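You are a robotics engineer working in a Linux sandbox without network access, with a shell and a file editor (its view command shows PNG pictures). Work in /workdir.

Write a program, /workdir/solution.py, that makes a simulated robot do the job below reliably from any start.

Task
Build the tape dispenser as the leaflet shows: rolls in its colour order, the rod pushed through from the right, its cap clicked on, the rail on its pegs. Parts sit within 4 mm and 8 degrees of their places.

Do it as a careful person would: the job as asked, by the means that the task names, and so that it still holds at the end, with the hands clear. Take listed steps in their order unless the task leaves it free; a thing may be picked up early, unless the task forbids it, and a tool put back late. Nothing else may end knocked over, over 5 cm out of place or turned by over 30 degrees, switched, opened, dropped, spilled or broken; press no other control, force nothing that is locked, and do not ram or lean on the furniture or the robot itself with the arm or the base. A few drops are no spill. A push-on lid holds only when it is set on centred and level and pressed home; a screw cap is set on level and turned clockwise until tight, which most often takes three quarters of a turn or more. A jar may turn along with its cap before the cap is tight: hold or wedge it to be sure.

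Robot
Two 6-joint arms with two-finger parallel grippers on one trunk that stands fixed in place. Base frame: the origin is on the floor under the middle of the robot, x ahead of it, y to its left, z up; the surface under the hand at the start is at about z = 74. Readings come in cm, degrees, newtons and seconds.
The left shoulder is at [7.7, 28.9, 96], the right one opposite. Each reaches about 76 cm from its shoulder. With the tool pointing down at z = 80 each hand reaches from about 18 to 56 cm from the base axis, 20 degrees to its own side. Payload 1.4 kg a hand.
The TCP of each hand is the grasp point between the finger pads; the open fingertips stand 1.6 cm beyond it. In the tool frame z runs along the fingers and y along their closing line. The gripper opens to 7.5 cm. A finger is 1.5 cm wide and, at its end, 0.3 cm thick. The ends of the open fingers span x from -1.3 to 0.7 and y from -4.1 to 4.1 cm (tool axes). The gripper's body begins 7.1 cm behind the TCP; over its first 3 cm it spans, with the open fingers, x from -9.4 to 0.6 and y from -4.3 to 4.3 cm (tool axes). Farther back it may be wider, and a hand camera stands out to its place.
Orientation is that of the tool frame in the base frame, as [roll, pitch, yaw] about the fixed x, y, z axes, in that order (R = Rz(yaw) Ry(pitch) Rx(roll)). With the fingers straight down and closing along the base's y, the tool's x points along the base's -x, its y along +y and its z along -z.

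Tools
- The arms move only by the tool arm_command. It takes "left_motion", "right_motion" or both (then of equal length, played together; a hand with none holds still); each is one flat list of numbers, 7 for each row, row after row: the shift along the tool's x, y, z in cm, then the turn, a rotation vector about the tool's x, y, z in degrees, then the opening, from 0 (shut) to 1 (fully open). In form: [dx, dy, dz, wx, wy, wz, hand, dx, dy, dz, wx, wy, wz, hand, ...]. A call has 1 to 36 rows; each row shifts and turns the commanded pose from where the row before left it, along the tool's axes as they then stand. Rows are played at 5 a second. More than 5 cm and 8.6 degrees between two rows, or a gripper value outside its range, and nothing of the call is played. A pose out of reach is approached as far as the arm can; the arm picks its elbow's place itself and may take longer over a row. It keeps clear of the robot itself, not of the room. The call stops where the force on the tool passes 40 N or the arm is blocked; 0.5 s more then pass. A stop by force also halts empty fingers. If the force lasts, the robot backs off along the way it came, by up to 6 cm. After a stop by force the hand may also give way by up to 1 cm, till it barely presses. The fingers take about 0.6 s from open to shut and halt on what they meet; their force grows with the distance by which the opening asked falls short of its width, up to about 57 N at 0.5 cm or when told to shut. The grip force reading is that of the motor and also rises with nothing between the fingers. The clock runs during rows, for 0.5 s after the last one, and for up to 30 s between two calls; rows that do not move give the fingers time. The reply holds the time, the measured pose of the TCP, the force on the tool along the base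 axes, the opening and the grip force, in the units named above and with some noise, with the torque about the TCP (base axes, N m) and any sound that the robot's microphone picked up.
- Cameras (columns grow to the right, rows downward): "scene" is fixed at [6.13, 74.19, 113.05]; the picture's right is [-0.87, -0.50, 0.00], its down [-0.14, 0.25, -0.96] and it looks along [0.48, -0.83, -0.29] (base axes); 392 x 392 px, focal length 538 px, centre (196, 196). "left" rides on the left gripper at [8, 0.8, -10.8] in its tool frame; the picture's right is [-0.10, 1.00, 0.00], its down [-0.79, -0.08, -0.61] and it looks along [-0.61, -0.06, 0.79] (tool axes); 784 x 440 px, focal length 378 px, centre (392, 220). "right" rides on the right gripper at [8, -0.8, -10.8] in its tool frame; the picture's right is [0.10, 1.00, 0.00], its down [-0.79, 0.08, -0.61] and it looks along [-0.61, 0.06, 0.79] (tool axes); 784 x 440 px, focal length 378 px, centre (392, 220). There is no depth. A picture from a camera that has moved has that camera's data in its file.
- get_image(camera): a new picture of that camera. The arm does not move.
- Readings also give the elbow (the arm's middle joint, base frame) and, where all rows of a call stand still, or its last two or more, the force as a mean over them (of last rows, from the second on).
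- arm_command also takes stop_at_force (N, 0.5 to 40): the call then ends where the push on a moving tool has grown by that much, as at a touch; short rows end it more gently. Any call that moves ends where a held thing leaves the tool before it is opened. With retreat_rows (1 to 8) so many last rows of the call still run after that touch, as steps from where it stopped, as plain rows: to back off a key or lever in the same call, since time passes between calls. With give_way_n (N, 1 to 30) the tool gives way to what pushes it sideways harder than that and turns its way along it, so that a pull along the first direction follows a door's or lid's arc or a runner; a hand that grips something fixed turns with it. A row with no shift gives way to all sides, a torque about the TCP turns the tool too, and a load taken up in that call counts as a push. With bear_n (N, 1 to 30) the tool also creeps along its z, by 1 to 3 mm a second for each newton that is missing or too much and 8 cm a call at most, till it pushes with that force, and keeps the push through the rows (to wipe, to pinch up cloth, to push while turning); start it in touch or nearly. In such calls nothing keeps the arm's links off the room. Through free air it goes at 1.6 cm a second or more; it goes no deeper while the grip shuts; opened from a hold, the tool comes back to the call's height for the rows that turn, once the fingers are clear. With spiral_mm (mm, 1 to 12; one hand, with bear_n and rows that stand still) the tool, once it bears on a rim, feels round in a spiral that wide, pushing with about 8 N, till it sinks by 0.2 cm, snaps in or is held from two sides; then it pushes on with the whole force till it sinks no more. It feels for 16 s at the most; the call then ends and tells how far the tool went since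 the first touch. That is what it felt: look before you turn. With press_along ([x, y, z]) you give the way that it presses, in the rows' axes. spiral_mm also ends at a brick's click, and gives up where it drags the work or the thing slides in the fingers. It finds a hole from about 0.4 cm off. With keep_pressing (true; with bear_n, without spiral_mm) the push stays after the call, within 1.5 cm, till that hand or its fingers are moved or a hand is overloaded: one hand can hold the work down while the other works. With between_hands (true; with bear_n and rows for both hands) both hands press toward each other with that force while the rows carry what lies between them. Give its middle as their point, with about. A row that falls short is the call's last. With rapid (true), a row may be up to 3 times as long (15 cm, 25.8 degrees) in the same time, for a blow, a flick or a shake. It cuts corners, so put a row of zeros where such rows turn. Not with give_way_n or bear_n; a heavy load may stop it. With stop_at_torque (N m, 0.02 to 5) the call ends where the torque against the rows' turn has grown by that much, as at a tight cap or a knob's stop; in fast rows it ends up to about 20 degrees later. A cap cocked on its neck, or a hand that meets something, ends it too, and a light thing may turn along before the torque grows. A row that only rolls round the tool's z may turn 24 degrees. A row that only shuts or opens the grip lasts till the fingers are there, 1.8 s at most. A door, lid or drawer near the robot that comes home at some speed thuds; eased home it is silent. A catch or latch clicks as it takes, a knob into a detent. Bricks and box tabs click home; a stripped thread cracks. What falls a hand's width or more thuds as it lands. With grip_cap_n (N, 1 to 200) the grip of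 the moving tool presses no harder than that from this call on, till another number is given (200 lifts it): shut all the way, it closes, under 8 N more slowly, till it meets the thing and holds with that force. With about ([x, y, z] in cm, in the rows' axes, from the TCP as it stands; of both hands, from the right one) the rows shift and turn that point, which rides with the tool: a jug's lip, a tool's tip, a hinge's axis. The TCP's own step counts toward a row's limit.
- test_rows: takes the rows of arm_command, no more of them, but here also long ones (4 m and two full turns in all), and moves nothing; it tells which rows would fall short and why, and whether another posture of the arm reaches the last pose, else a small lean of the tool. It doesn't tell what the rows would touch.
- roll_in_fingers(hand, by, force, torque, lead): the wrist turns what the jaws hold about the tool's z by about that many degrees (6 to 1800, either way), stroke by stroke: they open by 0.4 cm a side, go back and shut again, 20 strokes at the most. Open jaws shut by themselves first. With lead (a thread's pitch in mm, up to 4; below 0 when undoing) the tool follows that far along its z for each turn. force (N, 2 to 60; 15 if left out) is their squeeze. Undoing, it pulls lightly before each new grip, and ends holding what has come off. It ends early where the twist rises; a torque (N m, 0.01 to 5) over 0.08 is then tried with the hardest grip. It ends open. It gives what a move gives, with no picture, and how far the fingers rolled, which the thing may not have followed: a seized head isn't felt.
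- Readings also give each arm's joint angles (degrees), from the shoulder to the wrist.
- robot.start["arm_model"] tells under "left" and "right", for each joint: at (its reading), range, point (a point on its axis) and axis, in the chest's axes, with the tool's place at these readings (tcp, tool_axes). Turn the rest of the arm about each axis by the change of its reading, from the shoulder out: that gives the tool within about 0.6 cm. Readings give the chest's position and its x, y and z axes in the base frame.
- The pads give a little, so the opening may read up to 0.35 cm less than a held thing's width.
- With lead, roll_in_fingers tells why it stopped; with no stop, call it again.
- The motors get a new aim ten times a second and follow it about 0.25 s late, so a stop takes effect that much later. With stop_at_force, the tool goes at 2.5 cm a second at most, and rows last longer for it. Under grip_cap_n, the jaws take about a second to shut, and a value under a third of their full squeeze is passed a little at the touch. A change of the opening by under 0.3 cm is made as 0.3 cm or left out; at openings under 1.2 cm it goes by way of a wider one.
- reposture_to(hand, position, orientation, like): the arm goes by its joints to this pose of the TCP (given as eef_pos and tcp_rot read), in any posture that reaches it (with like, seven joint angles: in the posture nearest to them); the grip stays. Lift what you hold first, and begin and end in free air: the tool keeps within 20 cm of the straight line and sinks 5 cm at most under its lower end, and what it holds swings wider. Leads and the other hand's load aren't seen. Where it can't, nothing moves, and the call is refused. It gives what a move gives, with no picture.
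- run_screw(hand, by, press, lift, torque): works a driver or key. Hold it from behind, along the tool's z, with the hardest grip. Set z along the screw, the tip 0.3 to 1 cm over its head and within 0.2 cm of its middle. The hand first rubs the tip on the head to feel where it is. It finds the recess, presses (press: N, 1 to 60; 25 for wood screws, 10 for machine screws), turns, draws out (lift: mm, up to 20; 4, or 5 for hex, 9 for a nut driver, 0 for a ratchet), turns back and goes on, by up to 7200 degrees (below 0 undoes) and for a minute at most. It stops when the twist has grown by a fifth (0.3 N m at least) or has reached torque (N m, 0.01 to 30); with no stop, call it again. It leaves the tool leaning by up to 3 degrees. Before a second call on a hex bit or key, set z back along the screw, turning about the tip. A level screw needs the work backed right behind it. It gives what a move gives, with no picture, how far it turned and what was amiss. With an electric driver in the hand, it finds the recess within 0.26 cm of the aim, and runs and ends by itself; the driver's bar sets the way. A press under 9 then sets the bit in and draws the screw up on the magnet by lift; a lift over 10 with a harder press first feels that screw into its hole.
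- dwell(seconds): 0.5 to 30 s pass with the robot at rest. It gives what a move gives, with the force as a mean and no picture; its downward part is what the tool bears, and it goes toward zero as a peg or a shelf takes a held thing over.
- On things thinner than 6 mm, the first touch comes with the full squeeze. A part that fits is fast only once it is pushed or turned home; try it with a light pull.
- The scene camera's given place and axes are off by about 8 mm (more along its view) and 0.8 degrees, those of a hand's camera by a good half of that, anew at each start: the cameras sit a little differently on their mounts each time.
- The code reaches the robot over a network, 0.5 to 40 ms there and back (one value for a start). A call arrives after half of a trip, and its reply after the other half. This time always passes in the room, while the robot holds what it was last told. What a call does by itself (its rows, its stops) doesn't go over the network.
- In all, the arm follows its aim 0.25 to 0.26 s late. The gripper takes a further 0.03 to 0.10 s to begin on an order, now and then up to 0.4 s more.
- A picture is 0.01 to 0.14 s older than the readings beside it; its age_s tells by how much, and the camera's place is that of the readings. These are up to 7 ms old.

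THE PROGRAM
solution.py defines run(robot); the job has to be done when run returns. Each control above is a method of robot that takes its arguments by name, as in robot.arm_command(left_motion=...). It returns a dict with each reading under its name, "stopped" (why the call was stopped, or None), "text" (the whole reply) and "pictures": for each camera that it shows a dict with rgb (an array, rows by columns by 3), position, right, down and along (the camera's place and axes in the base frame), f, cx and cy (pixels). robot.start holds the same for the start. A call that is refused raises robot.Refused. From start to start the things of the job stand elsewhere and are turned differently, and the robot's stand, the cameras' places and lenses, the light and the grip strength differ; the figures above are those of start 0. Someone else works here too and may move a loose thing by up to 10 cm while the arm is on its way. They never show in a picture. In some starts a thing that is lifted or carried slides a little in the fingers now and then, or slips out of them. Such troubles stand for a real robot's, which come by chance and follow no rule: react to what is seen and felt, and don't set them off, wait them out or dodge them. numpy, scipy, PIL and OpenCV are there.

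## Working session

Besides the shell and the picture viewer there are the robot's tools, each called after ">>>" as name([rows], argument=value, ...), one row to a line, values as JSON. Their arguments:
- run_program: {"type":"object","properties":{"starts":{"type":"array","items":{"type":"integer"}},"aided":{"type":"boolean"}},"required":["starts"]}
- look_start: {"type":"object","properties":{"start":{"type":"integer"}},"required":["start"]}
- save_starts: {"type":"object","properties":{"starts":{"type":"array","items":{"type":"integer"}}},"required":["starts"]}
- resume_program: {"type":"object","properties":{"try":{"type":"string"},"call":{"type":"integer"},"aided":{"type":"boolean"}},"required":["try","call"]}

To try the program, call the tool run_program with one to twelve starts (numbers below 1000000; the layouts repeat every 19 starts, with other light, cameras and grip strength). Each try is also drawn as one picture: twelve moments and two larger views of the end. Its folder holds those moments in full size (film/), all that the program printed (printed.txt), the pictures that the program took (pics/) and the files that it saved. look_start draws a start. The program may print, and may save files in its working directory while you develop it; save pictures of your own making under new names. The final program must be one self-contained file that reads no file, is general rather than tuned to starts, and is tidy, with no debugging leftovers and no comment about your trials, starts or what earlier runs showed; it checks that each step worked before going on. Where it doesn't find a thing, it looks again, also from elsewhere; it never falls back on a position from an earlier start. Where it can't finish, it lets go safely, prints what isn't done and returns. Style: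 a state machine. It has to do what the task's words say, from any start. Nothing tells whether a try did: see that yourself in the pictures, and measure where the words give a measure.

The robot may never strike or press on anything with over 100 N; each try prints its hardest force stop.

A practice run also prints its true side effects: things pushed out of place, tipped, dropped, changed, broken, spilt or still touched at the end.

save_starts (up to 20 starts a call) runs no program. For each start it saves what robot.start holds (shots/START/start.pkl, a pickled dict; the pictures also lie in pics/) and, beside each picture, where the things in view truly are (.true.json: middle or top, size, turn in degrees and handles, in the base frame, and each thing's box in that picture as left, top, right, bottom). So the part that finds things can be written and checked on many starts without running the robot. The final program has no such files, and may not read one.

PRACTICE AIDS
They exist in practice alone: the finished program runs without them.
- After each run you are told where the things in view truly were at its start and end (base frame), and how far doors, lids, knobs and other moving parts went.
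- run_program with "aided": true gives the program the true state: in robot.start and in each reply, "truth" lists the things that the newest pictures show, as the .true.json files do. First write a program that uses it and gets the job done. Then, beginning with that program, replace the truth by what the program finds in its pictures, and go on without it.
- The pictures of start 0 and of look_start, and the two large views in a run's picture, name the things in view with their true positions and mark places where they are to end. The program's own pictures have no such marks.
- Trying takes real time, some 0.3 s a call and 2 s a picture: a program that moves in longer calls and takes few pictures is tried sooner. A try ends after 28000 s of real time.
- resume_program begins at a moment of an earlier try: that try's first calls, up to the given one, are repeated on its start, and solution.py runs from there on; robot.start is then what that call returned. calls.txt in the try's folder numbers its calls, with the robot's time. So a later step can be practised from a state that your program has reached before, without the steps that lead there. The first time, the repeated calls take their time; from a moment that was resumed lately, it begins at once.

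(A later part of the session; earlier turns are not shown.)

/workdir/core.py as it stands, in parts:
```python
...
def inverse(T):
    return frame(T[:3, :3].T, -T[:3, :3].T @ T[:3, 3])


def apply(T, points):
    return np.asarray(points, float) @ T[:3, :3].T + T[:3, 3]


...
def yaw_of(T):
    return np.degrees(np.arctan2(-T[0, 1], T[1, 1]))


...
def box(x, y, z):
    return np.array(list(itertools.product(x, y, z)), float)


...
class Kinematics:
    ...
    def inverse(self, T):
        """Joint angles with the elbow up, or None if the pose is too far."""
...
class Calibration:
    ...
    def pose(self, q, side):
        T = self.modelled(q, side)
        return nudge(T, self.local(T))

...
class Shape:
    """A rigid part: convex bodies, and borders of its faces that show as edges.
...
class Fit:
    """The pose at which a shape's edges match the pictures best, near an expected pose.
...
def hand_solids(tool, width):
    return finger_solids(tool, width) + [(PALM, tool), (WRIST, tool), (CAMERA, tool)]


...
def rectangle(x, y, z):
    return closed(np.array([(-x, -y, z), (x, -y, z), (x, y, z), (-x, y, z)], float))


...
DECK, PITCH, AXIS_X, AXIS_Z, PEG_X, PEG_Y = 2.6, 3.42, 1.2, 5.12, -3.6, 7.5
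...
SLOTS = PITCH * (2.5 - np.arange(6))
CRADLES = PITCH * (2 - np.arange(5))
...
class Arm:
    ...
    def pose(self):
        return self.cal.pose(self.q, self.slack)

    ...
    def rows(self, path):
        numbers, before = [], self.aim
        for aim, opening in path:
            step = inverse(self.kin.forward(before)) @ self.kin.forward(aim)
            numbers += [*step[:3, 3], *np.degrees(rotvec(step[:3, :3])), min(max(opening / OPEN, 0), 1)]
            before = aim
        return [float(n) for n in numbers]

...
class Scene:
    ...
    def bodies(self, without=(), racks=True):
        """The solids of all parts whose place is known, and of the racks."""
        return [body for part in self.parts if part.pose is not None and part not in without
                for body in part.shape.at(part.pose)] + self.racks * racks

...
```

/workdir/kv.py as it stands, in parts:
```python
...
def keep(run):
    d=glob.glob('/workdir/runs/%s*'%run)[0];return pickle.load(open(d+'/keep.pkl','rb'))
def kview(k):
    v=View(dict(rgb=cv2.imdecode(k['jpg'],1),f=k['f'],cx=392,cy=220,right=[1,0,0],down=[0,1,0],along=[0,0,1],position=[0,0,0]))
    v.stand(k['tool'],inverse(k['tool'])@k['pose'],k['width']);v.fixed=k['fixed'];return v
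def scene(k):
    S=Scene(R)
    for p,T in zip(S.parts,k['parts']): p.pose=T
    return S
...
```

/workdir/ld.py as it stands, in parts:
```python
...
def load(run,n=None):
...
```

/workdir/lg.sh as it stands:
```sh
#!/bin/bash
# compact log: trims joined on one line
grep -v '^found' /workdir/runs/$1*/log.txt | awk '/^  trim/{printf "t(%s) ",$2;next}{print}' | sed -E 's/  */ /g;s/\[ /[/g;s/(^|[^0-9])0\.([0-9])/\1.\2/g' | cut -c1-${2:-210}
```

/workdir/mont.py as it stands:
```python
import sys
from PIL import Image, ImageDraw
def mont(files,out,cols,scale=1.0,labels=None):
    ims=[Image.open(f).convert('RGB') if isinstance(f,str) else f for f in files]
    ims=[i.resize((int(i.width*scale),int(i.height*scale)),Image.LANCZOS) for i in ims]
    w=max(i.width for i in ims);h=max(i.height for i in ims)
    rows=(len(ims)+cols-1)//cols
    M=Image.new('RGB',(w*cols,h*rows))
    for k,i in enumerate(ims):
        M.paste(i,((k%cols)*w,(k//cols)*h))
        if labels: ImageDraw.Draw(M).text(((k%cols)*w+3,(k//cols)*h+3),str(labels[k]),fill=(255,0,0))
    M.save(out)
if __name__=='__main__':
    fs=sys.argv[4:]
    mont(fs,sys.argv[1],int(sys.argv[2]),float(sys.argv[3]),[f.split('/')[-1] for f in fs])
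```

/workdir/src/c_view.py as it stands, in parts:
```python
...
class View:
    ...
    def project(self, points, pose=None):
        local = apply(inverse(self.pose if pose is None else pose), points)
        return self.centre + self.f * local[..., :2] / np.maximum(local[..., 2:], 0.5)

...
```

View /workdir/v/a.png

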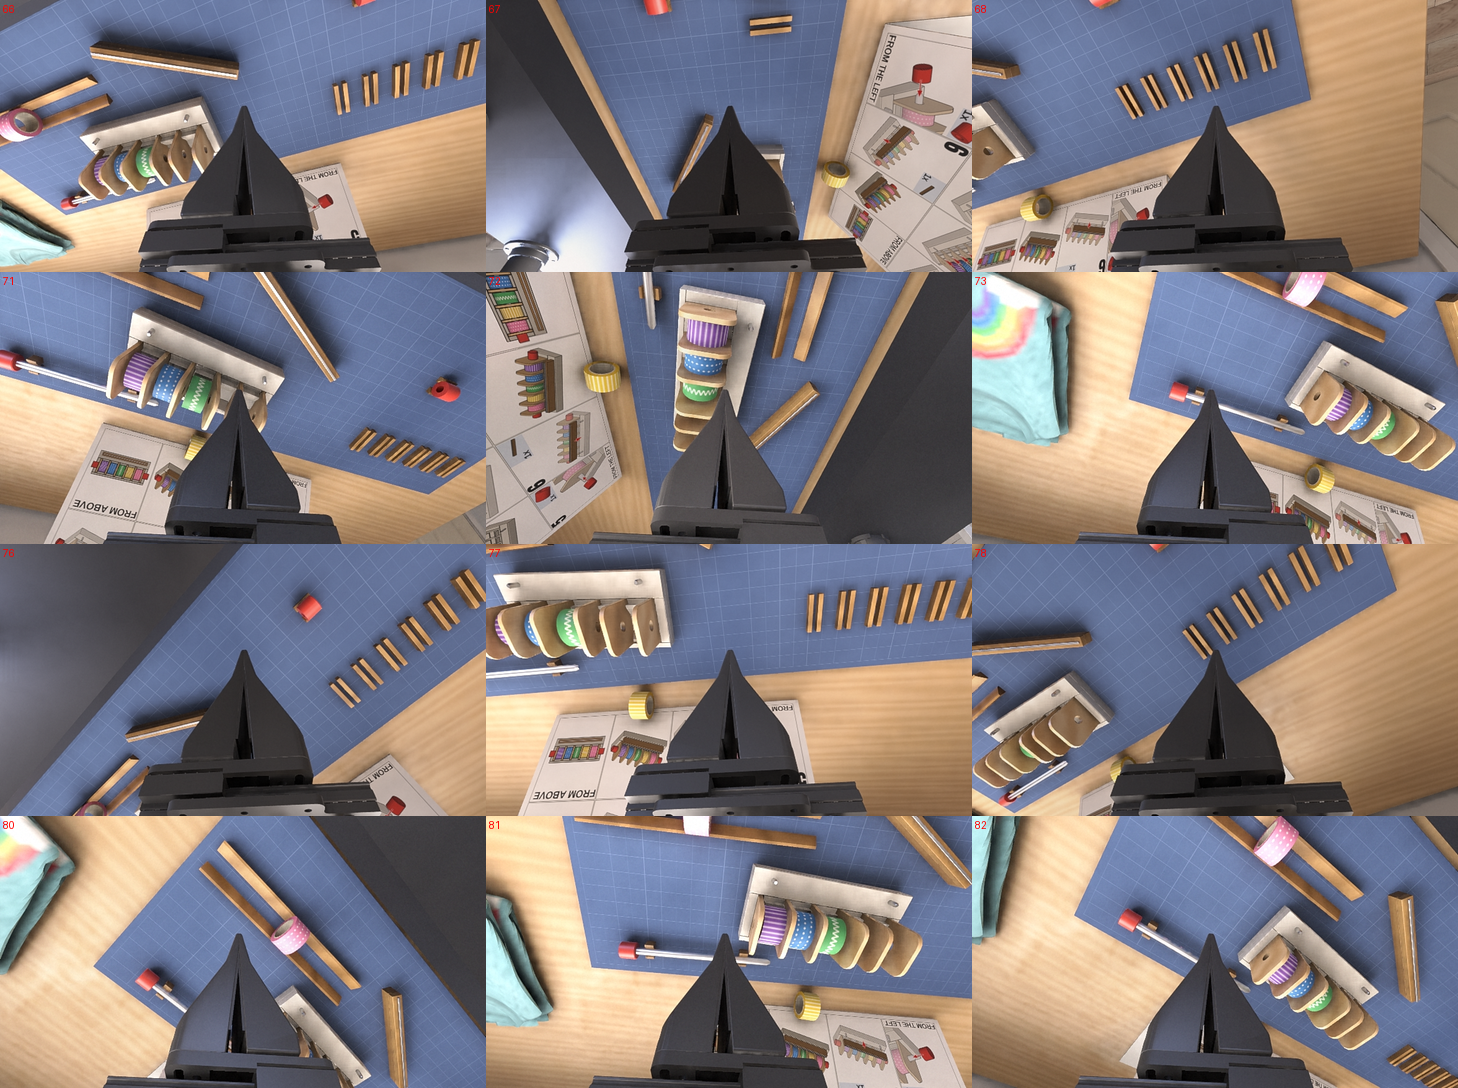

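```bash
cd /workdir && ./lg.sh 061_start61 170 | awk '/== home_rod/{f=1} f' | grep -v vice | head -150
```

```text
== home_rod call 420 t 783.10
look 92 left True [-.02 -.04 -.01] 788.10
track [-0. -.03 .15] .99 71 -8.0/.68 -5.4/.84 3.6/.87 -3.6/.99 -3.9/.92 .1/.95
at grasp [.14 .04 .09 -.08 .1 .15]
gripped .40 53.00 [.14 .01 -.01 -.19 .01 .13]
pressed 13 steps 13.1 N short .07 False
look 93 left True [-.08 -.04 0. ] 812.60
look 94 right True [.04 -.34 -.08] 812.60
track [.01 .08 -.16] .81 154 -7.9/.78 -5.3/.92 -7.4/.90 -.0/.85 -4.7/.80 -3.6/.95
rod at [.06 .36 -.16 -.46 .07 .01]
look 95 left True [-.07 -.03 0. ] 812.60
look 96 right True [-.03 -.21 -.07] 813.90
track [.04 .42 .05] .72 177 -4.8/.67 -.2/.59 -1.1/.77 -.3/.63 -4.6/.60 -.7/.71
rod at [-.04 -.34 -.12 -.33 .08 -.04]
== set_cap call 456 t 820.60
chose cap left .50 .20
look 97 right True [.05 -.22 -.08] 821.80
track [-.03 -.14 .06] .76 105 -1.5/.61 -1.1/1.00 -3.0/.89 -3.4/.72 -.0/.39 -.8/.26
relocate rod [-0. .07 0. -.06 0. -.02] .98 57
at grasp [-.07 -.02 .03 -.2 .07 .07]
gripped 2.24 52.60 [-.08 -.02 .02 -.19 .07 -.02]
look 98 left True [-.09 -.19 .08] 834.20
relocate cap [0. .13 .03 0. 0. .01] .78 92
at grasp [-.03 -.05 -.04 .01 .21 -.02]
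gripped 2.29 52.70 [.02 -.04 -.15 .02 -.19 .04]
lifted 2.31 [.1 .05 0. .35 -.36 .05] [-1.0, -.2, -2.1]
look 99 left True [-.09 -.13 .06] 845.60
hold [.01 -.09 .08 -.58 .04 .14] .91 53
track [-.04 -.43 .08] .93 60 .2/.25 .5/1.00 .3/.67 -1.1/.96 -1.9/.00 .0/.00
poise [-.05 2.76 .66]
t(.95) t(.42) look 100 left True [-.06 .03 -.01] 850.70
hold [-0. -.03 -.01 -.44 .04 .09] .72 69
track [0. -.06 -.03] .84 64 .5/.00 -.2/1.00 .0/.00 -.8/1.00 -1.1/.00 .0/.00
poise [-.03 .2 -.13]
t(.35) look 101 left True [-.06 -.08 .03] 853.20
hold [-.01 -.05 -.03 -.83 .08 .15] .78 68
track [0. -0. .04] .94 72 .5/.04 -1.8/1.00 .3/.77 -1.2/1.00 .1/.60 .0/.00
poise [-0. -.08 .01]
pressed 4 steps .9 N short -.10 False
look 102 left True [-.07 -.08 -.04] 860.30
look 103 right True [-.04 -.22 -.08] 860.30
track [-.02 .02 -.14] .79 171 -.8/.22 3.1/.91 -1.4/.75 3.5/1.00 -2.1/.87 .0/.00
rod at [-.14 -.29 -.12 -.08 .34 .17]
== click_cap call 482 t 860.30
pressed 12 steps 15.6 N short 1.47 True
look 104 left True [.01 .02 0. ] 880.10
look 105 right True [-.03 -.19 -.06] 880.10
track [-0. -0. .03] .75 183 .3/.54 4.8/.96 -6.7/.58 .7/1.00 -.9/.00 .0/.00
rod at [.04 -.2 -.15 -.48 .02 -.23]
== inspect call 501 t 880.10
look 106 left True [-.09 -.04 -.04] 898.10
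track [.05 .16 .29] .96 84 -4.3/.81 4.7/.81 -4.5/.90 2.8/.99 -4.2/.98 -.3/.91
final pink roll [-.04 0. .05 -.07 .01 .04] .95 22
final yellow roll [-.05 0. .06 -.09 .01 .1 ] 1.00 22
final green roll [-.03 .27 .05 -.06 .01 -.22] .97 31
final blue roll [-.04 .11 .03 -.21 .01 -.67] .79 38
final purple roll [-.05 0. .02 .12 -.01 -.19] 1.00 22
final rod [-.06 -.18 0. -.09 .01 -.21] .66 29
final cap [.01 -.21 -.01 .13 -.01 .02] 1.00 56
final divider [.07 .25 -.03 -4.31 .34 -.22] .81 100
final divider [.05 -.26 .01 4.63 -.29 -.2 ] .81 100
final divider [.04 .24 -.02 -4.45 .43 -.26] .89 100
final divider [.03 -.16 .01 2.8 -.16 -.06] .99 100
final divider [.06 .23 0. -4.12 .36 -.17] .98 101
final divider [.01 .04 .02 -.31 .07 -.16] .91 99
look 107 left True [-.07 .03 -.15] 900.70
track [0. .02 -.27] 1.00 53 -4.8/.86 3.6/1.00 -4.5/.75 2.9/.83 -4.3/.91 -.2/.67
at grasp [-0. .32 -.24 .37 .16 .52]
gripped .42 52.90 [.03 .13 -.26 -.01 .09 .46]
look 108 left True [-.11 -.09 -.02] 911.30
track [-.01 -.02 .04] .94 81 -4.2/.88 4.6/.81 -.4/.88 1.6/.95 -4.1/.99 -.4/.92
final pink roll [-.05 0. .04 -.03 0. -0. ] .95 20
final yellow roll [-.05 -.06 .05 .11 -.01 .32] 1.00 55
final green roll [-.01 .27 .03 -.05 .02 -.3 ] .97 33
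final blue roll [.01 .22 -.01 -.79 .06 -1.99] .90 48
final purple roll [.01 .28 .01 -.51 .04 -.31] 1.00 53
final rod [-.04 -.16 .01 -.28 .02 -.12] .68 25
final cap [-.01 -.2 -.02 .16 -.01 .04] 1.00 56
final divider [.1 .25 -.03 -4.21 .36 -.18] .88 100
final divider [.03 -.25 0. 4.55 -.33 0. ] .81 100
final divider [.11 .02 -.02 -.39 .05 -.2 ] .89 100
final divider [.02 -.09 .01 1.64 -.13 .15] .95 100
final divider [.06 .24 0. -4.05 .37 -.06] .99 101
final divider [0. .04 .01 -.4 .06 -0. ] .92 99
look 109 left True [-.07 -.02 -.09] 913.50
track [.01 0. -.01] .97 69 -4.5/.94 4.4/.91 -.3/.81 1.7/.71 -4.4/.97 -.3/.77
at grasp [.04 .12 .16 -.17 -.11 .01]
gripped .40 52.40 [.06 .06 .03 -.02 -.32 .34]
look 110 left True [-.1 -.11 -.03] 923.50
track [.01 .01 .17] .96 90 -.3/.86 4.7/.80 -.3/.87 1.8/.97 -3.9/1.00 -.2/.90
final pink roll [-.04 0. .04 -.08 .01 .12] .95 19
final yellow roll [-.06 -.07 .05 .34 -.03 .37] .98 55
final green roll [-.04 .24 .04 -.03 .03 -.55] 1.00 33
final blue roll [-.01 .26 .01 -.24 .02 -.27] .93 56
final purple roll [-.01 .22 -.01 -.48 .04 -.33] .92 49
final rod [-.06 -.18 0. -.15 .01 -.2 ] .71 24
final cap [0. -.22 -.01 .15 -.01 .03] 1.00 56
final divider [.07 .02 -.01 -.26 .01 -.17] .86 100
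final divider [.05 -.27 0. 4.66 -.3 -.16] .80 100
final divider [.06 .02 -.01 -.34 .07 -.25] .87 100
final divider [.03 -.11 .01 1.75 -.12 -.03] .97 100
final divider [.06 .22 0. -3.87 .36 -.23] 1.00 100
final divider [0. .03 .02 -.16 .04 -.26] .90 99
look 111 left True [-.01 -.03 -.03] 925.70
track [-0. -.03 -.2 ] .97 73 -.4/.73 4.5/.82 -.6/.66 1.5/.75 -4.0/.97 -.3/.82
at grasp [.14 .01 -.02 -.37 .14 .28]
gripped .40 52.20 [.11 -.01 -.02 -.29 .05 .2 ]
look 112 left True [-.08 -.05 -.05] 935.70
track [-.01 .01 .03] .93 81 -.5/.85 4.7/.79 -.6/.88 2.6/.99 -.1/.75 -.4/.93
final pink roll [-.05 0. .05 -.16 .01 .24] .95 21
final yellow roll [-.05 0. .06 -.12 .01 .17] 1.00 23
final green roll [0. .29 .03 .24 -.02 .16] .96 55
final blue roll [-.01 .23 .03 -.04 0. -.1 ] .91 53
final purple roll [.01 .24 .01 -.55 .05 -.39] .92 49
final rod [-.04 -.14 .01 -.26 .02 -.12] .70 23
final cap [-.01 -.2 -.02 .14 -.01 .04] 1.00 56
final divider [.09 .03 -.01 -.45 .07 -.06] .85 100
final divider [.03 -.26 0. 4.64 -.33 -.02] .79 100
final divider [.11 .03 -.02 -.62 .12 -.18] .89 100
final divider [.02 -.15 .01 2.58 -.17 .04] .99 100
final divider [.06 .01 0. -.07 .03 -.16] .75 109
final divider [.03 .04 .03 -.36 .1 -.05] .93 99
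look 113 left True [-.04 -.08 .02] 938.10
track [.02 .04 .03] .91 80 -2.8/.70 5.0/.71 -2.5/.75 3.0/.70 -3.2/.63 .2/.93
at grasp [-.23 -.11 .02 -.09 -.12 -.3 ]
gripped .40 52.90 [-.15 -.05 .02 .18 -.35 -.26]
look 114 left True [-.06 -.04 -.04] 948.30
track [-.02 -.04 -.04] .91 75 -.4/.89 1.3/.81 -.6/.88 -.1/.96 .0/.88 -.2/.92
final pink roll [-.05 -.06 .05 .11 -.01 .45] .98 52
final yellow roll [-.05 -.06 .06 -.26 .02 .13] 1.00 56
final green roll [-.02 .27 .04 .11 -.01 .46] 1.00 55
final blue roll [-.01 .21 .03 -.22 .02 -.11] .94 52
final purple roll [.02 .23 -0. -.37 .03 -.18] .96 49
final rod [-.02 -.06 -0. -.03 0. -.05] .95 22
final cap [-.02 -.09 -.01 .11 -.01 .03] 1.00 50
final divider [.1 .03 -.02 -.36 .03 -.16] .89 100
final divider [.04 -.08 .01 1.33 -.07 .06] .81 100
final divider [.1 .03 -.01 -.6 .12 -.16] .88 100
final divider [.02 .01 .04 -.12 .02 -.05] .96 100
final divider [.05 0. -0. .03 .02 -.2 ] .88 107
final divider [-0. .04 .01 -.17 .02 .05] .92 99
== set_rail call 551 t 953.60
chose rail left .17 .17
look 115 left True [-.05 .07 -0. ] 957.50
relocate rail [-.03 .08 0. 0. 0. -.02] 1.00 109
at grasp [-.08 -.12 -.02 -.11 .06 -.35]
gripped 1.32 35.40 [-.14 -.1 -.07 -.14 .14 -.36]
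lifted 1.32 [-0. -.04 -.09 -.01 .29 -.16] [-1.6, -.7, -3.3]
look 116 left True [-.19 .07 -.22] 969.50
look 117 right True [.05 -.02 .16] 972.50
```

```bash
cd /workdir && for r in runs/061_*; do echo $r; cat $r/printed.txt | cut -c1-150 | head -8; done; ./lg.sh 061_start61 170 | awk '/== set_rail/{f=1} f' | grep -v vice | grep -v "final .*roll" | tail -n +8 | head -90
```

```text
runs/061_start58
The dispenser is built.
runs/061_start59
place_base: the base is not in the fingers
set_roll: the right arm was stopped on its way: stopped in row 23 (right hand): the held thing left the tool; the commanded pose is now the measured o
survey: the yellow roll is not to be seen
survey: the yellow roll is not to be seen
survey: the yellow roll is not to be seen
survey: the yellow roll is not to be seen
Not done: the pink roll is not built in; the yellow roll is not built in; the rod is not built in; the cap is not built in; the rail is not built in; 
runs/061_start60
The dispenser is built.
runs/061_start61
Not done: the purple roll is not seen to sit in its place; the rod is not seen to sit in its place.
runs/061_start63
The dispenser is built.
runs/061_start64
The dispenser is built.
runs/061_start70
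set_cap: the cap is not where it was
The dispenser is built.
runs/061_start71
aim_rod: the base is not where it was
The dispenser is built.
look 116 left True [-.19 .07 -.22] 969.50
look 117 right True [.05 -.02 .16] 972.50
hold [.07 .11 .15 .26 -.63 -.06] .90 155
track [.06 .39 .12] .72 156 3.8/.83 1.3/.79 3.9/.73 2.4/.64 3.9/.74 3.0/.64
poise [-1.52 -.12 .94 -1.49 -.12 1.01]
t(1.66) t(.95) t(.81) look 118 left True [-0. .06 -.38] 980.00
look 119 right True [.01 -.03 .09] 972.50
hold [.02 .15 .08 -.16 .49 -.03] .96 157
track [-.44 -.01 -.33] .46 170 -2.4/.77 1.1/.33 .2/.85 -1.3/.75 3.0/.75 -1.9/.56
poise [.25 .09 -.03 .17 .09 -.07]
t(1.99) t(.74) look 120 left True [.04 .11 -.31] 985.20
look 121 right True [0. -.05 .04] 972.50
hold [-.02 -.12 -.06 -.12 -.25 .02] .99 155
track [-.45 -.04 -.27] .50 147 -1.8/.69 1.2/.30 1.0/.87 2.4/.70 1.8/.77 3.1/.81
poise [.02 -.11 .04 .01 -.11 .03]
guided [.06 -.04 -.02 -.2 -.31 -.25]
pressed 3 steps 5.1 N short .52 False
look 122 left True [-0. .07 -.31] 997.80
look 123 right True [-.05 -.02 .03] 972.50
track [-.45 -.01 -.34] .38 193 -2.2/.77 1.1/.93 .6/.82 -1.4/.81 3.1/.76 2.9/.74
seated rail [-.04 -.03 -.04 -.46 .03 -.27] .96 126
== inspect call 582 t 997.80
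look 124 left True [-.12 -.1 -0. ] 1006.50
track [-.02 -.39 .14] .51 81 2.4/.64 3.2/.93 -1.7/.74 7.0/.56 3.1/.62 2.9/.76
final rod [-.1 -.37 .02 -.54 .04 -.27] .86 29
final cap [-.03 -.46 -.05 .25 -.02 .03] 1.00 49
final divider [-.12 -.16 -0. 2.48 -.16 -.37] .67 98
final divider [.18 -.25 -.05 3.17 -.32 -.34] .92 101
final divider [-.28 .1 -.03 -1.65 -.26 .08] .77 93
final divider [-.08 -.37 -.04 6.99 -.59 .04] .55 98
final divider [-.2 -.19 -.04 3.12 -.47 -.29] .63 99
final divider [0. -.19 .02 2.91 -.21 .47] .75 149
final rail [-.1 -.25 .03 -.33 -.16 -.13] .99 75
look 125 left True [-.04 .01 -.05] 1008.80
track [-.01 -.33 -.02] .46 56 2.3/.64 2.4/.99 2.3/.65 2.4/.84 3.0/.64 2.7/.59
at grasp [-.07 -.17 .03 -.21 -.34 -.23]
gripped .42 52.60 [-.08 -.22 -.15 -.26 -.05 -.24]
look 126 left True [-.09 -.08 -.01] 1019.00
track [-.02 -.35 .15] .60 67 2.6/.74 2.5/.96 2.2/.91 2.8/.76 2.5/.76 3.1/.75
final rod [-.09 -.3 .01 -.35 .03 -.26] 1.00 21
final cap [-.03 -.38 -.04 .24 -.02 .04] 1.00 49
final divider [-.14 -.16 0. 2.56 -.15 -.36] .74 98
final divider [.19 -.22 -.06 2.52 -.32 -.31] .96 100
final divider [-.09 -.15 .07 2.23 .07 -.26] .88 100
final divider [.2 -.22 .03 2.81 -.04 -.46] .76 102
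final divider [-.18 -.15 -.03 2.43 -.37 -.4 ] .76 98
final divider [-.01 -.18 .01 3.06 -.24 .29] .75 99
final rail [-.1 -.21 .04 -.46 -.05 -.18] .95 76
look 127 left True [-0. -.01 -.03] 1021.20
track [-.12 -.4 -3.91] .61 33 -.6/.51 2.1/.59 -5.2/.67 -2.1/.51 -.7/.50 -.2/.42
at grasp [-.18 -.29 -.03 -.32 -0. .04]
gripped .44 53.20 [-.19 .06 -.15 .24 .59 1.08]
look 128 left True [-.08 -.07 .03] 1031.20
track [-.28 .06 .15] .68 19 -5.4/.77 -1.8/.68 -5.2/.76 -1.0/.82 -.7/.55 -.5/.44
final rod [.1 .18 .01 .01 -0. .17] .29 31
final cap [-.29 .21 -.12 -.41 .06 .15] 1.00 45
final divider [-.02 .31 -.06 -5.31 .7 .21] .78 94
final divider [-.15 .16 -.04 -1.85 .15 .85] .70 99
final divider [.36 .27 0. -5.09 1.01 .02] .82 96
final divider [-.02 .09 -.02 -1.05 .14 1.18] .77 99
final divider [.17 .06 .02 -.71 .22 -.05] .52 111
final divider [.08 .02 .03 -.49 .19 .09] .51 98
final rail [.16 .17 -0. -3.48 -.3 1.95] .96 92
look 129 left True [-.04 .04 -.12] 1033.90
track [-.44 .12 2.94] .82 22 -1.3/.85 -6.0/1.00 -1.1/.51 -2.4/.40 -1.5/.62 -2.7/.50
at grasp [.08 .04 -.02 -.12 .07 .11]
gripped .42 52.90 [.01 .12 -.2 .03 .14 1.29]
look 130 left True [-.11 -.07 -.01] 1044.50
track [.06 .03 1.47] .39 75 -5.3/.70 -1.4/.77 -5.4/.77 -1.1/.85 -.8/.59 -.7/.48
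final rod [.07 .18 -0. -.17 .03 .19] .28 29
final cap [-.27 .18 -.11 -.33 .05 .15] 1.00 45
final divider [-.01 .31 -.07 -5.18 .69 .06] .70 93
final divider [-.14 .13 -.03 -1.4 .12 1.03] .78 98
final divider [.32 .28 -.01 -5.33 1.04 -.21] .77 96
final divider [-.01 .09 -.02 -1.1 .14 1.19] .84 99
final divider [.19 .06 .02 -.8 .23 .2 ] .59 109
final divider [.1 .02 .03 -.72 .22 .17] .48 98
final rail [.17 .14 -0. -3.21 -.27 1.86] .97 89
look 131 left True [-.03 -.06 0. ] 1046.80
track [-.04 .09 2.74] .15 41 -5.1/.70 -1.5/.90 -4.8/.69 -.8/.89 -5.2/.75 -.8/.65
at grasp [.09 .1 .12 .15 -.29 .46]
gripped .42 53.10 [.08 .03 .07 .04 -.17 1.2 ]
look 132 left True [-.04 -.06 -.01] 1056.80
track [.03 .04 .79] .42 76 -5.3/.68 -.9/.98 -5.1/.84 -1.0/.89 -.8/.58 -.8/.57
final rod [.07 .18 -0. -.03 .01 .18] .28 29
final cap [-.22 .15 -.09 -.2 .03 .11] 1.00 46
final divider [-.02 .31 -.06 -5.2 .69 .07] .68 94
final divider [-.08 .09 -.04 -.89 .06 1.32] .98 100
final divider [.37 .28 -.04 -5.06 .9 -.33] .84 96
final divider [.01 .09 -0. -.98 .19 1.36] .89 99
```

```bash
cd /workdir && python3 kv.py 061_start61 2 1.0 116 117 118 119 124 127
```

```text
(no output)
```

View /workdir/v/a.png

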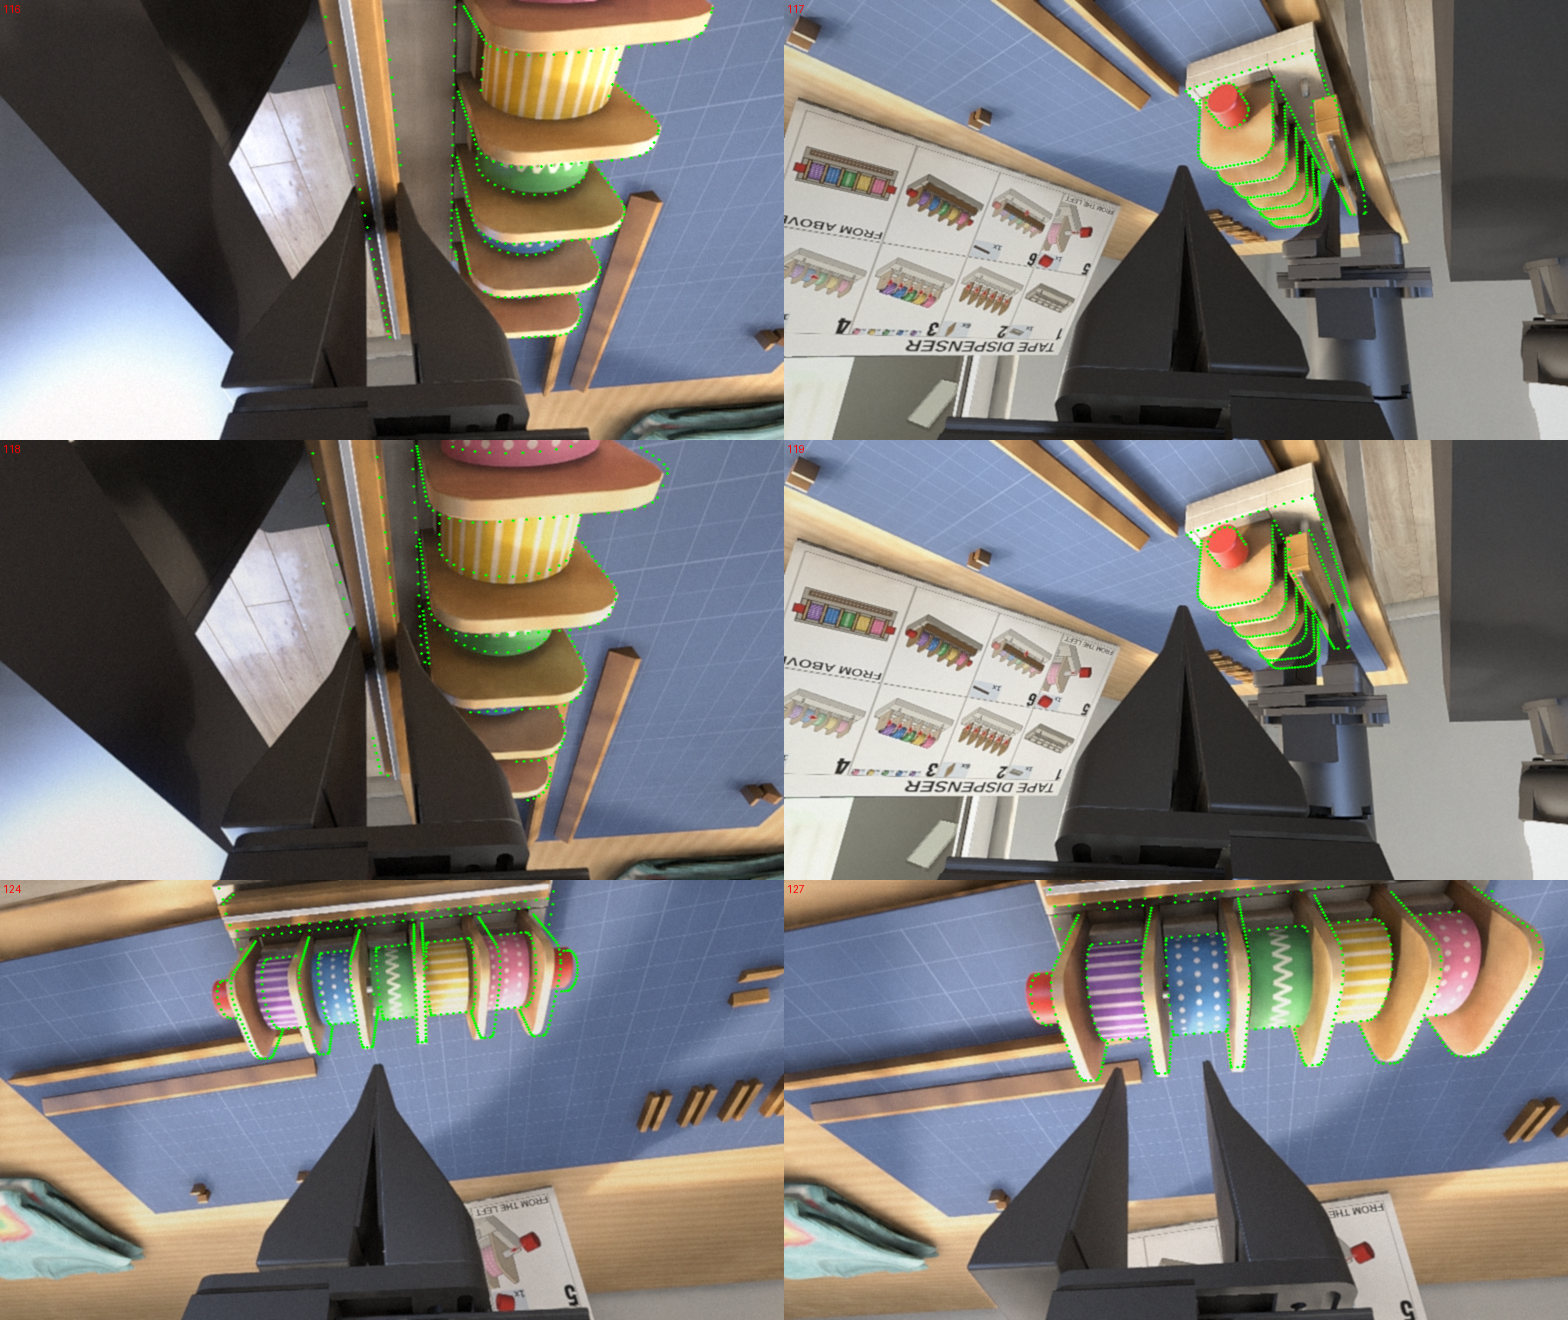

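```bash
cd /workdir && cat dbg.py build.py && cat > t65.py <<'EOF'
import sys,time
from kv import *
import core
def variant(kind):
    wings = [[(AXIS_X + side * x, y + d, DECK + z) for x, z in ((0.9, 0), (2.25, 1.25), (2.47, 1.0), (1.5, 0))
              for d in (-1.25, 1.25)] for y in CRADLES for side in (1, -1)]
    pegs = [box((PEG_X - 0.3, PEG_X + 0.3), (y - 0.3, y + 0.3), (DECK, 4.1)) for y in (PEG_Y, -PEG_Y)]
    borders = [(rectangle(4.8, 10.0, DECK - 0.02), Z), ([(-1.75, -8.7, DECK), (-1.75, 8.7, DECK)], Z)]
    if kind==0: borders+=[([(-4.8, 10, 0.02), (-4.8, -10, 0.02)], -X)]
    if kind==2: borders=borders[1:]
    borders += [([(AXIS_X - 0.8 * side, y + 0.35 * side, DECK), (AXIS_X + 0.8 * side, y + 0.35 * side, DECK)], Z) for y in SLOTS for side in (1, -1)]
    return Shape("white", [box((-4.8, 4.8), (-10, 10), (0, DECK))] + wings + pegs, borders=borders, outlined=[0]*(kind>0))
V=[variant(k) for k in range(3)]
out={}
for run in sys.argv[2:]:
    K=keep(run);rows=[]
    for i,k in enumerate(K):
        if i<14 or k['parts'][0] is None or not k['fixed']: continue
        S=scene(k);v=kview(k);B=S.base.pose
        if not any(p.pose is not None and np.abs(apply(inverse(B),p.pose[:3,3])-[AXIS_X,0,AXIS_Z])[[0,2]].max()<0.5 for p in S.dividers): continue
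        if i+1<len(K) and K[i+1]['hand']!=k['hand']: v.fingers+=hand_solids(K[i+1]['tool'],K[i+1]['width'])*int(all(a is b or np.allclose(a,b) for a,b in zip(k['parts'],K[i+1]['parts']) if a is not None and b is not None))
        elif K[i-1]['hand']!=k['hand']: v.fingers+=hand_solids(K[i-1]['tool'],K[i-1]['width'])*int(all(a is b or np.allclose(a,b) for a,b in zip(k['parts'],K[i-1]['parts']) if a is not None and b is not None))
        r=[i]
        for sh in V:
            f=Fit(sh,B,(0.25,0.25,0,0,0,1.2),[v],S.bodies([S.base]))
            r+=[*f.pose[:2,3],yaw_of(f.pose),f.support,f.count]
        rows.append(r)
    out[run]=np.array(rows)
pickle.dump(out,open(sys.argv[1],'wb'))
EOF
(python3 t65.py t65a.pkl 061_start58 061_start60 061_start61 061_start63 060_start38 060_start46 &  python3 t65.py t65b.pkl 061_start64 061_start70 061_start71 060_start47 060_start48 060_start50; wait)
cat > t66.py <<'EOF'
import pickle,numpy as np
np.set_printoptions(precision=2,suppress=True,linewidth=200)
D={**pickle.load(open('t65a.pkl','rb')),**pickle.load(open('t65b.pkl','rb'))}
A=[]
for run,r in D.items():
    v=r[:,1:].reshape(len(r),-1,5)
    ref=np.array([np.median(v[max(i-3,0):i+4,:,:3].reshape(-1,3),axis=0) for i in range(len(r))])
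    A.append(np.concatenate([v[:,:,:3]-ref[:,None],v[:,:,3:]],2))
A=np.concatenate(A)
for k in range(A.shape[1]):
    a=A[:,k];ok=(a[:,4]>25)&(a[:,3]>0.6);b=a[ok]
    print(k,len(a),ok.sum(),'count',np.median(a[:,4]),'supp',np.percentile(a[a[:,4]>25,3],[5,25,50]),'med',np.median(b[:,:3],0),'p68',np.percentile(abs(b[:,:3]),68,axis=0),'p95',np.percentile(abs(b[:,:3]),95,axis=0),'out',(abs(b[:,:3])>[.2,.2,.8]).sum(0))
EOF
python3 t66.py
```

```text
from core import *
from PIL import Image
from mont import mont
import pickle,json
np.set_printoptions(precision=2,suppress=True,linewidth=200)
def rpy(a): return (spin(Z,a[2])@spin(Y,a[1])@spin(X,a[0]))[:3,:3]
def overlay(view,items,zoom=2,crop=None,others=(),pad=25):
    im=cv2.resize(view.raw.astype(np.uint8),None,fx=zoom,fy=zoom,interpolation=cv2.INTER_CUBIC)
    allp=[]
    for shape,pose in items:
        p,n,o=shape.edges(view,pose,others)
        if not len(p): continue
        uv=view.project(apply(pose,p));allp.append(uv)
        off,sc=edge_candidates(view,shape.colours,uv,n,o,4)
        val=(sc*np.exp(-.5*(off/1.2)**2)).max(1)
        for q,w in zip(uv,val):
            cv2.circle(im,(int(round((q[0]*zoom-.5)*16)),int(round((q[1]*zoom-.5)*16))),20,(0,255,0) if w>0.2 else (255,0,255),-1,cv2.LINE_AA,4)
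    if crop is True and allp:
        a=np.vstack(allp);lo=np.maximum(a.min(0)-pad,0);hi=a.max(0)+pad;crop=(*lo,*hi)
    if crop is not None and crop is not True:
        x0,y0,x1,y1=[int(c*zoom) for c in crop];im=im[y0:y1,x0:x1]
    return Image.fromarray(im)
def finger_shape(width,outer,inner,tip):
    b=[]
    for s in (1,-1):
        o=np.array(outer)*[1,s,1]+[0,s*width/2,0];i=np.array(inner)*[1,s,1]+[0,s*width/2,0];t=np.array(tip)*[1,s,1]+[0,s*width/2,0]
        b+= [(o[::-s],X),(i[::s],-s*Y),(t[::s],X)]
    return Shape('dark',[box((0,.1),(0,.1),(-30,-29))],borders=b,spacing=0.15)
"""build.py [extra.py ...] [RUN:CALL]   development build;   build.py final   the tidy one"""
import glob,sys,pickle,base64,re
parts=sorted(glob.glob('/workdir/src/[a-y]_*.py'))
def source(): return ''.join(open(p).read() for p in parts)
if __name__=='__main__':
    s=source()
    open('/workdir/core.py','w').write(s)
    if 'final' in sys.argv:
        s=''.join(l for l in s.splitlines(True) if not l.rstrip().endswith('#dev'))
        open('/workdir/solution.py','w').write(re.sub(r'\n{4,}','\n\n\n',s).rstrip()+'\n');sys.exit()
    extra=''.join('\n\n'+open(f).read() for f in sys.argv[1:] if f.endswith('.py'))
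    for a in sys.argv[1:]:
        if ':' in a:
            run,n=a.split(':');C=pickle.load(open(glob.glob('/workdir/runs/%s*'%run)[0]+'/ck.pkl','rb'))
            c=[c for c in C if c['n']==int(n)][-1];print(c['state'],c['time'])
            extra+='\nCKPT=%r\n'%base64.b64encode(pickle.dumps(c))
    open('/workdir/solution.py','w').write(s.rstrip()+'\n'+extra)
0 1314 1016 count 74.0 supp [0.59 0.92 0.97] med [-0. -0. -0.] p68 [0.02 0.04 0.08] p95 [0.07 0.24 0.34] out [13 71  7]
1 1314 1085 count 106.0 supp [0.58 0.91 0.97] med [0. 0. 0.] p68 [0.02 0.04 0.07] p95 [0.07 0.27 0.27] out [ 2 97  2]
2 1314 1044 count 76.0 supp [0.57 0.92 0.97] med [0. 0. 0.] p68 [0.01 0.04 0.06] p95 [0.07 0.27 0.23] out [  1 100   1]
```

```bash
cd /workdir && cat > t67.py <<'EOF'
import pickle,numpy as np,sys,glob,re
D={**pickle.load(open('t65a.pkl','rb')),**pickle.load(open('t65b.pkl','rb'))}
for run in sys.argv[1:]:
    r=D[run];st={};s=''
    for l in open('runs/%s/log.txt'%run):
        if l.startswith('=='): s=l.split()[1]
        if l.startswith('look'): st[int(l.split()[1])]=(s,l.split()[2][0])
    v=r[:,1:].reshape(len(r),-1,5);y0=np.median(v[:20,:,1]);last=''
    for i,a in zip(r[:,0].astype(int),v):
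        if st[i][0] in('set_divider','set_roll'): continue
        if st[i][0]!=last: print('\n'+st[i][0],end=': ');last=st[i][0]
        print('%d%s'%(i,st[i][1]),' '.join('%d/%d'%(round((b[1]-y0)*100),round(b[3]*10)) if b[4]>25 else '-' for b in a[:2]),end=' | ')
    print()
EOF
python3 t67.py 061_start61 061_start71
```

```text
take_rod: 68r -7/9 7/9 | 69r -3/4 22/6 | 70l - - | 71r 12/5 27/5 | 
aim_rod: 72r - -3/0 | 73l -12/10 -11/10 | 74r - -13/0 | 75l -12/9 -10/9 | 76l -3/10 -3/10 | 77l -4/9 -4/9 | 78r - 0/1 | 
push_rod: 79l -3/10 -2/10 | 80r - - | 81l -2/10 -2/10 | 82r - - | 83l -2/10 -2/10 | 84l 13/10 14/9 | 85r - 41/8 | 86l 12/10 13/10 | 87l 11/9 13/9 | 88r 34/9 47/9 | 89l 13/10 14/10 | 90l 10/8 12/8 | 91r 46/8 50/8 | 
home_rod: 92l 15/10 15/10 | 93l 24/9 24/9 | 94r 58/8 51/8 | 95l 25/9 25/9 | 96r 65/7 53/7 | 
set_cap: 97r 51/8 50/7 | 98l 25/10 17/8 | 99l 4/10 0/8 | 100l 2/9 1/7 | 101l 1/9 1/7 | 102l 4/9 4/7 | 103r 9/8 54/7 | 
click_cap: 104l 3/9 3/7 | 105r 62/9 53/8 | 
inspect: 106l 19/10 19/10 | 107l 21/10 21/10 | 108l 19/9 19/9 | 109l 19/10 19/10 | 110l 20/10 20/10 | 111l 17/10 18/10 | 112l 19/9 19/9 | 113l 23/9 22/10 | 114l 19/9 19/9 | 
set_rail: 115l 28/9 12/7 | 116l 19/7 19/7 | 117r 56/7 47/8 | 118l - - | 119r 58/7 46/8 | 120l 58/1 58/1 | 121r 54/6 43/7 | 122l 58/0 59/0 | 123r 58/7 46/6 | 
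inspect: 124l 21/5 21/6 | 125l 24/5 23/5 | 126l 22/6 22/6 | 127l 34/4 21/6 | 128l 23/5 22/5 | 129l 24/8 26/8 | 130l 19/3 20/4 | 131l 21/2 21/3 | 132l 22/4 22/4 | 133r 23/3 22/3 | 

take_rod: 65r - - | 66r - - | 67l - - | 68r 15/9 39/9 | 
aim_rod: 69r - - | 70l 8/8 8/8 | 
survey: 71l 1/5 2/5 | 72l -6/2 -8/2 | 73l -6/3 -7/3 | 74l - - | 75l -2/6 -3/6 | 
aim_rod: 76r - - | 77l - 8/8 | 78r - - | 79l - 8/10 | 80l 7/10 7/10 | 81l 8/9 8/9 | 82r - - | 
push_rod: 83l 9/10 9/10 | 84r - - | 85l 9/10 9/10 | 86r - 18/8 | 87l 9/9 9/9 | 88l 30/10 30/10 | 89r - 33/9 | 90l 30/9 30/9 | 91l 28/10 28/10 | 92r 64/10 68/10 | 93l 28/9 28/9 | 94l 28/9 29/9 | 95r 64/10 65/10 | 
home_rod: 96l 30/9 31/9 | 97l 39/10 38/10 | 98r 60/9 62/10 | 99l 39/10 39/10 | 100r 64/9 63/10 | 101l 40/10 40/10 | 102r 64/9 63/9 | 
set_cap: 103r 30/9 31/9 | 104l 9/9 13/9 | 105l 15/10 17/10 | 106l 13/10 14/9 | 107l 20/9 21/8 | 108r 61/9 63/9 | 
click_cap: 109l 20/9 20/8 | 110r 30/9 63/9 | 
inspect: 111l 35/9 36/9 | 112l 36/10 36/10 | 113l 35/10 35/10 | 114l 36/10 37/10 | 115l 35/9 36/9 | 116l 35/10 35/10 | 117l 35/9 35/9 | 118l 32/10 33/10 | 119l 35/9 35/9 | 120l 39/10 39/10 | 121l 35/10 36/10 | 
set_rail: 122l 34/7 29/7 | 123l 35/8 35/8 | 124r 46/8 53/8 | 125l 40/7 40/7 | 126r 43/9 53/9 | 127l 51/5 51/5 | 128r 50/9 53/9 | 129l 51/6 51/6 | 130r 50/9 54/9 | 131l 51/6 51/6 | 132r 39/8 53/9 | 133l 41/5 40/5 | 134r 51/6 54/8 | 
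inspect: 135l 31/3 31/3 | 136l 31/6 30/7 | 137l 30/4 31/3 | 
```

```bash
cd /workdir && cat > t68.py <<'EOF'
from kv import *
K=keep('061_start71');ims=[]
B=K[94]['parts'][0]
for i,B in ((92,K[94]['parts'][0]),(124,K[121]['parts'][0]),(105,K[105]['parts'][0]),(121,K[121]['parts'][0])):
    v=kview(K[i]);e=1 if i==105 else -1
    P=apply(B,box((-4.8,4.8),(10*e,),(0,DECK)));uv=v.project(P)
    lo=np.maximum(uv.min(0)-25,0).astype(int);hi=np.minimum(uv.max(0)+25,v.size).astype(int)
    z=min(900/(hi-lo)[0],600/(hi-lo)[1]);im=cv2.resize(v.raw[lo[1]:hi[1],lo[0]:hi[0]].astype(np.uint8),None,fx=z,fy=z,interpolation=cv2.INTER_CUBIC)
    for a,b in ((0,1),(1,3),(3,2),(2,0)):
        for q in v.project(np.linspace(P[a],P[b],12)): cv2.circle(im,tuple(np.rint((q-lo)*z).astype(int)),2,(0,255,0),-1)
    c=np.zeros((600,900,3),np.uint8);c[:im.shape[0],:im.shape[1]]=im[:600,:900];ims.append(Image.fromarray(c))
mont(ims,'v/a.png',2,0.9)
EOF
python3 t68.py
```

```text
(no output)
```

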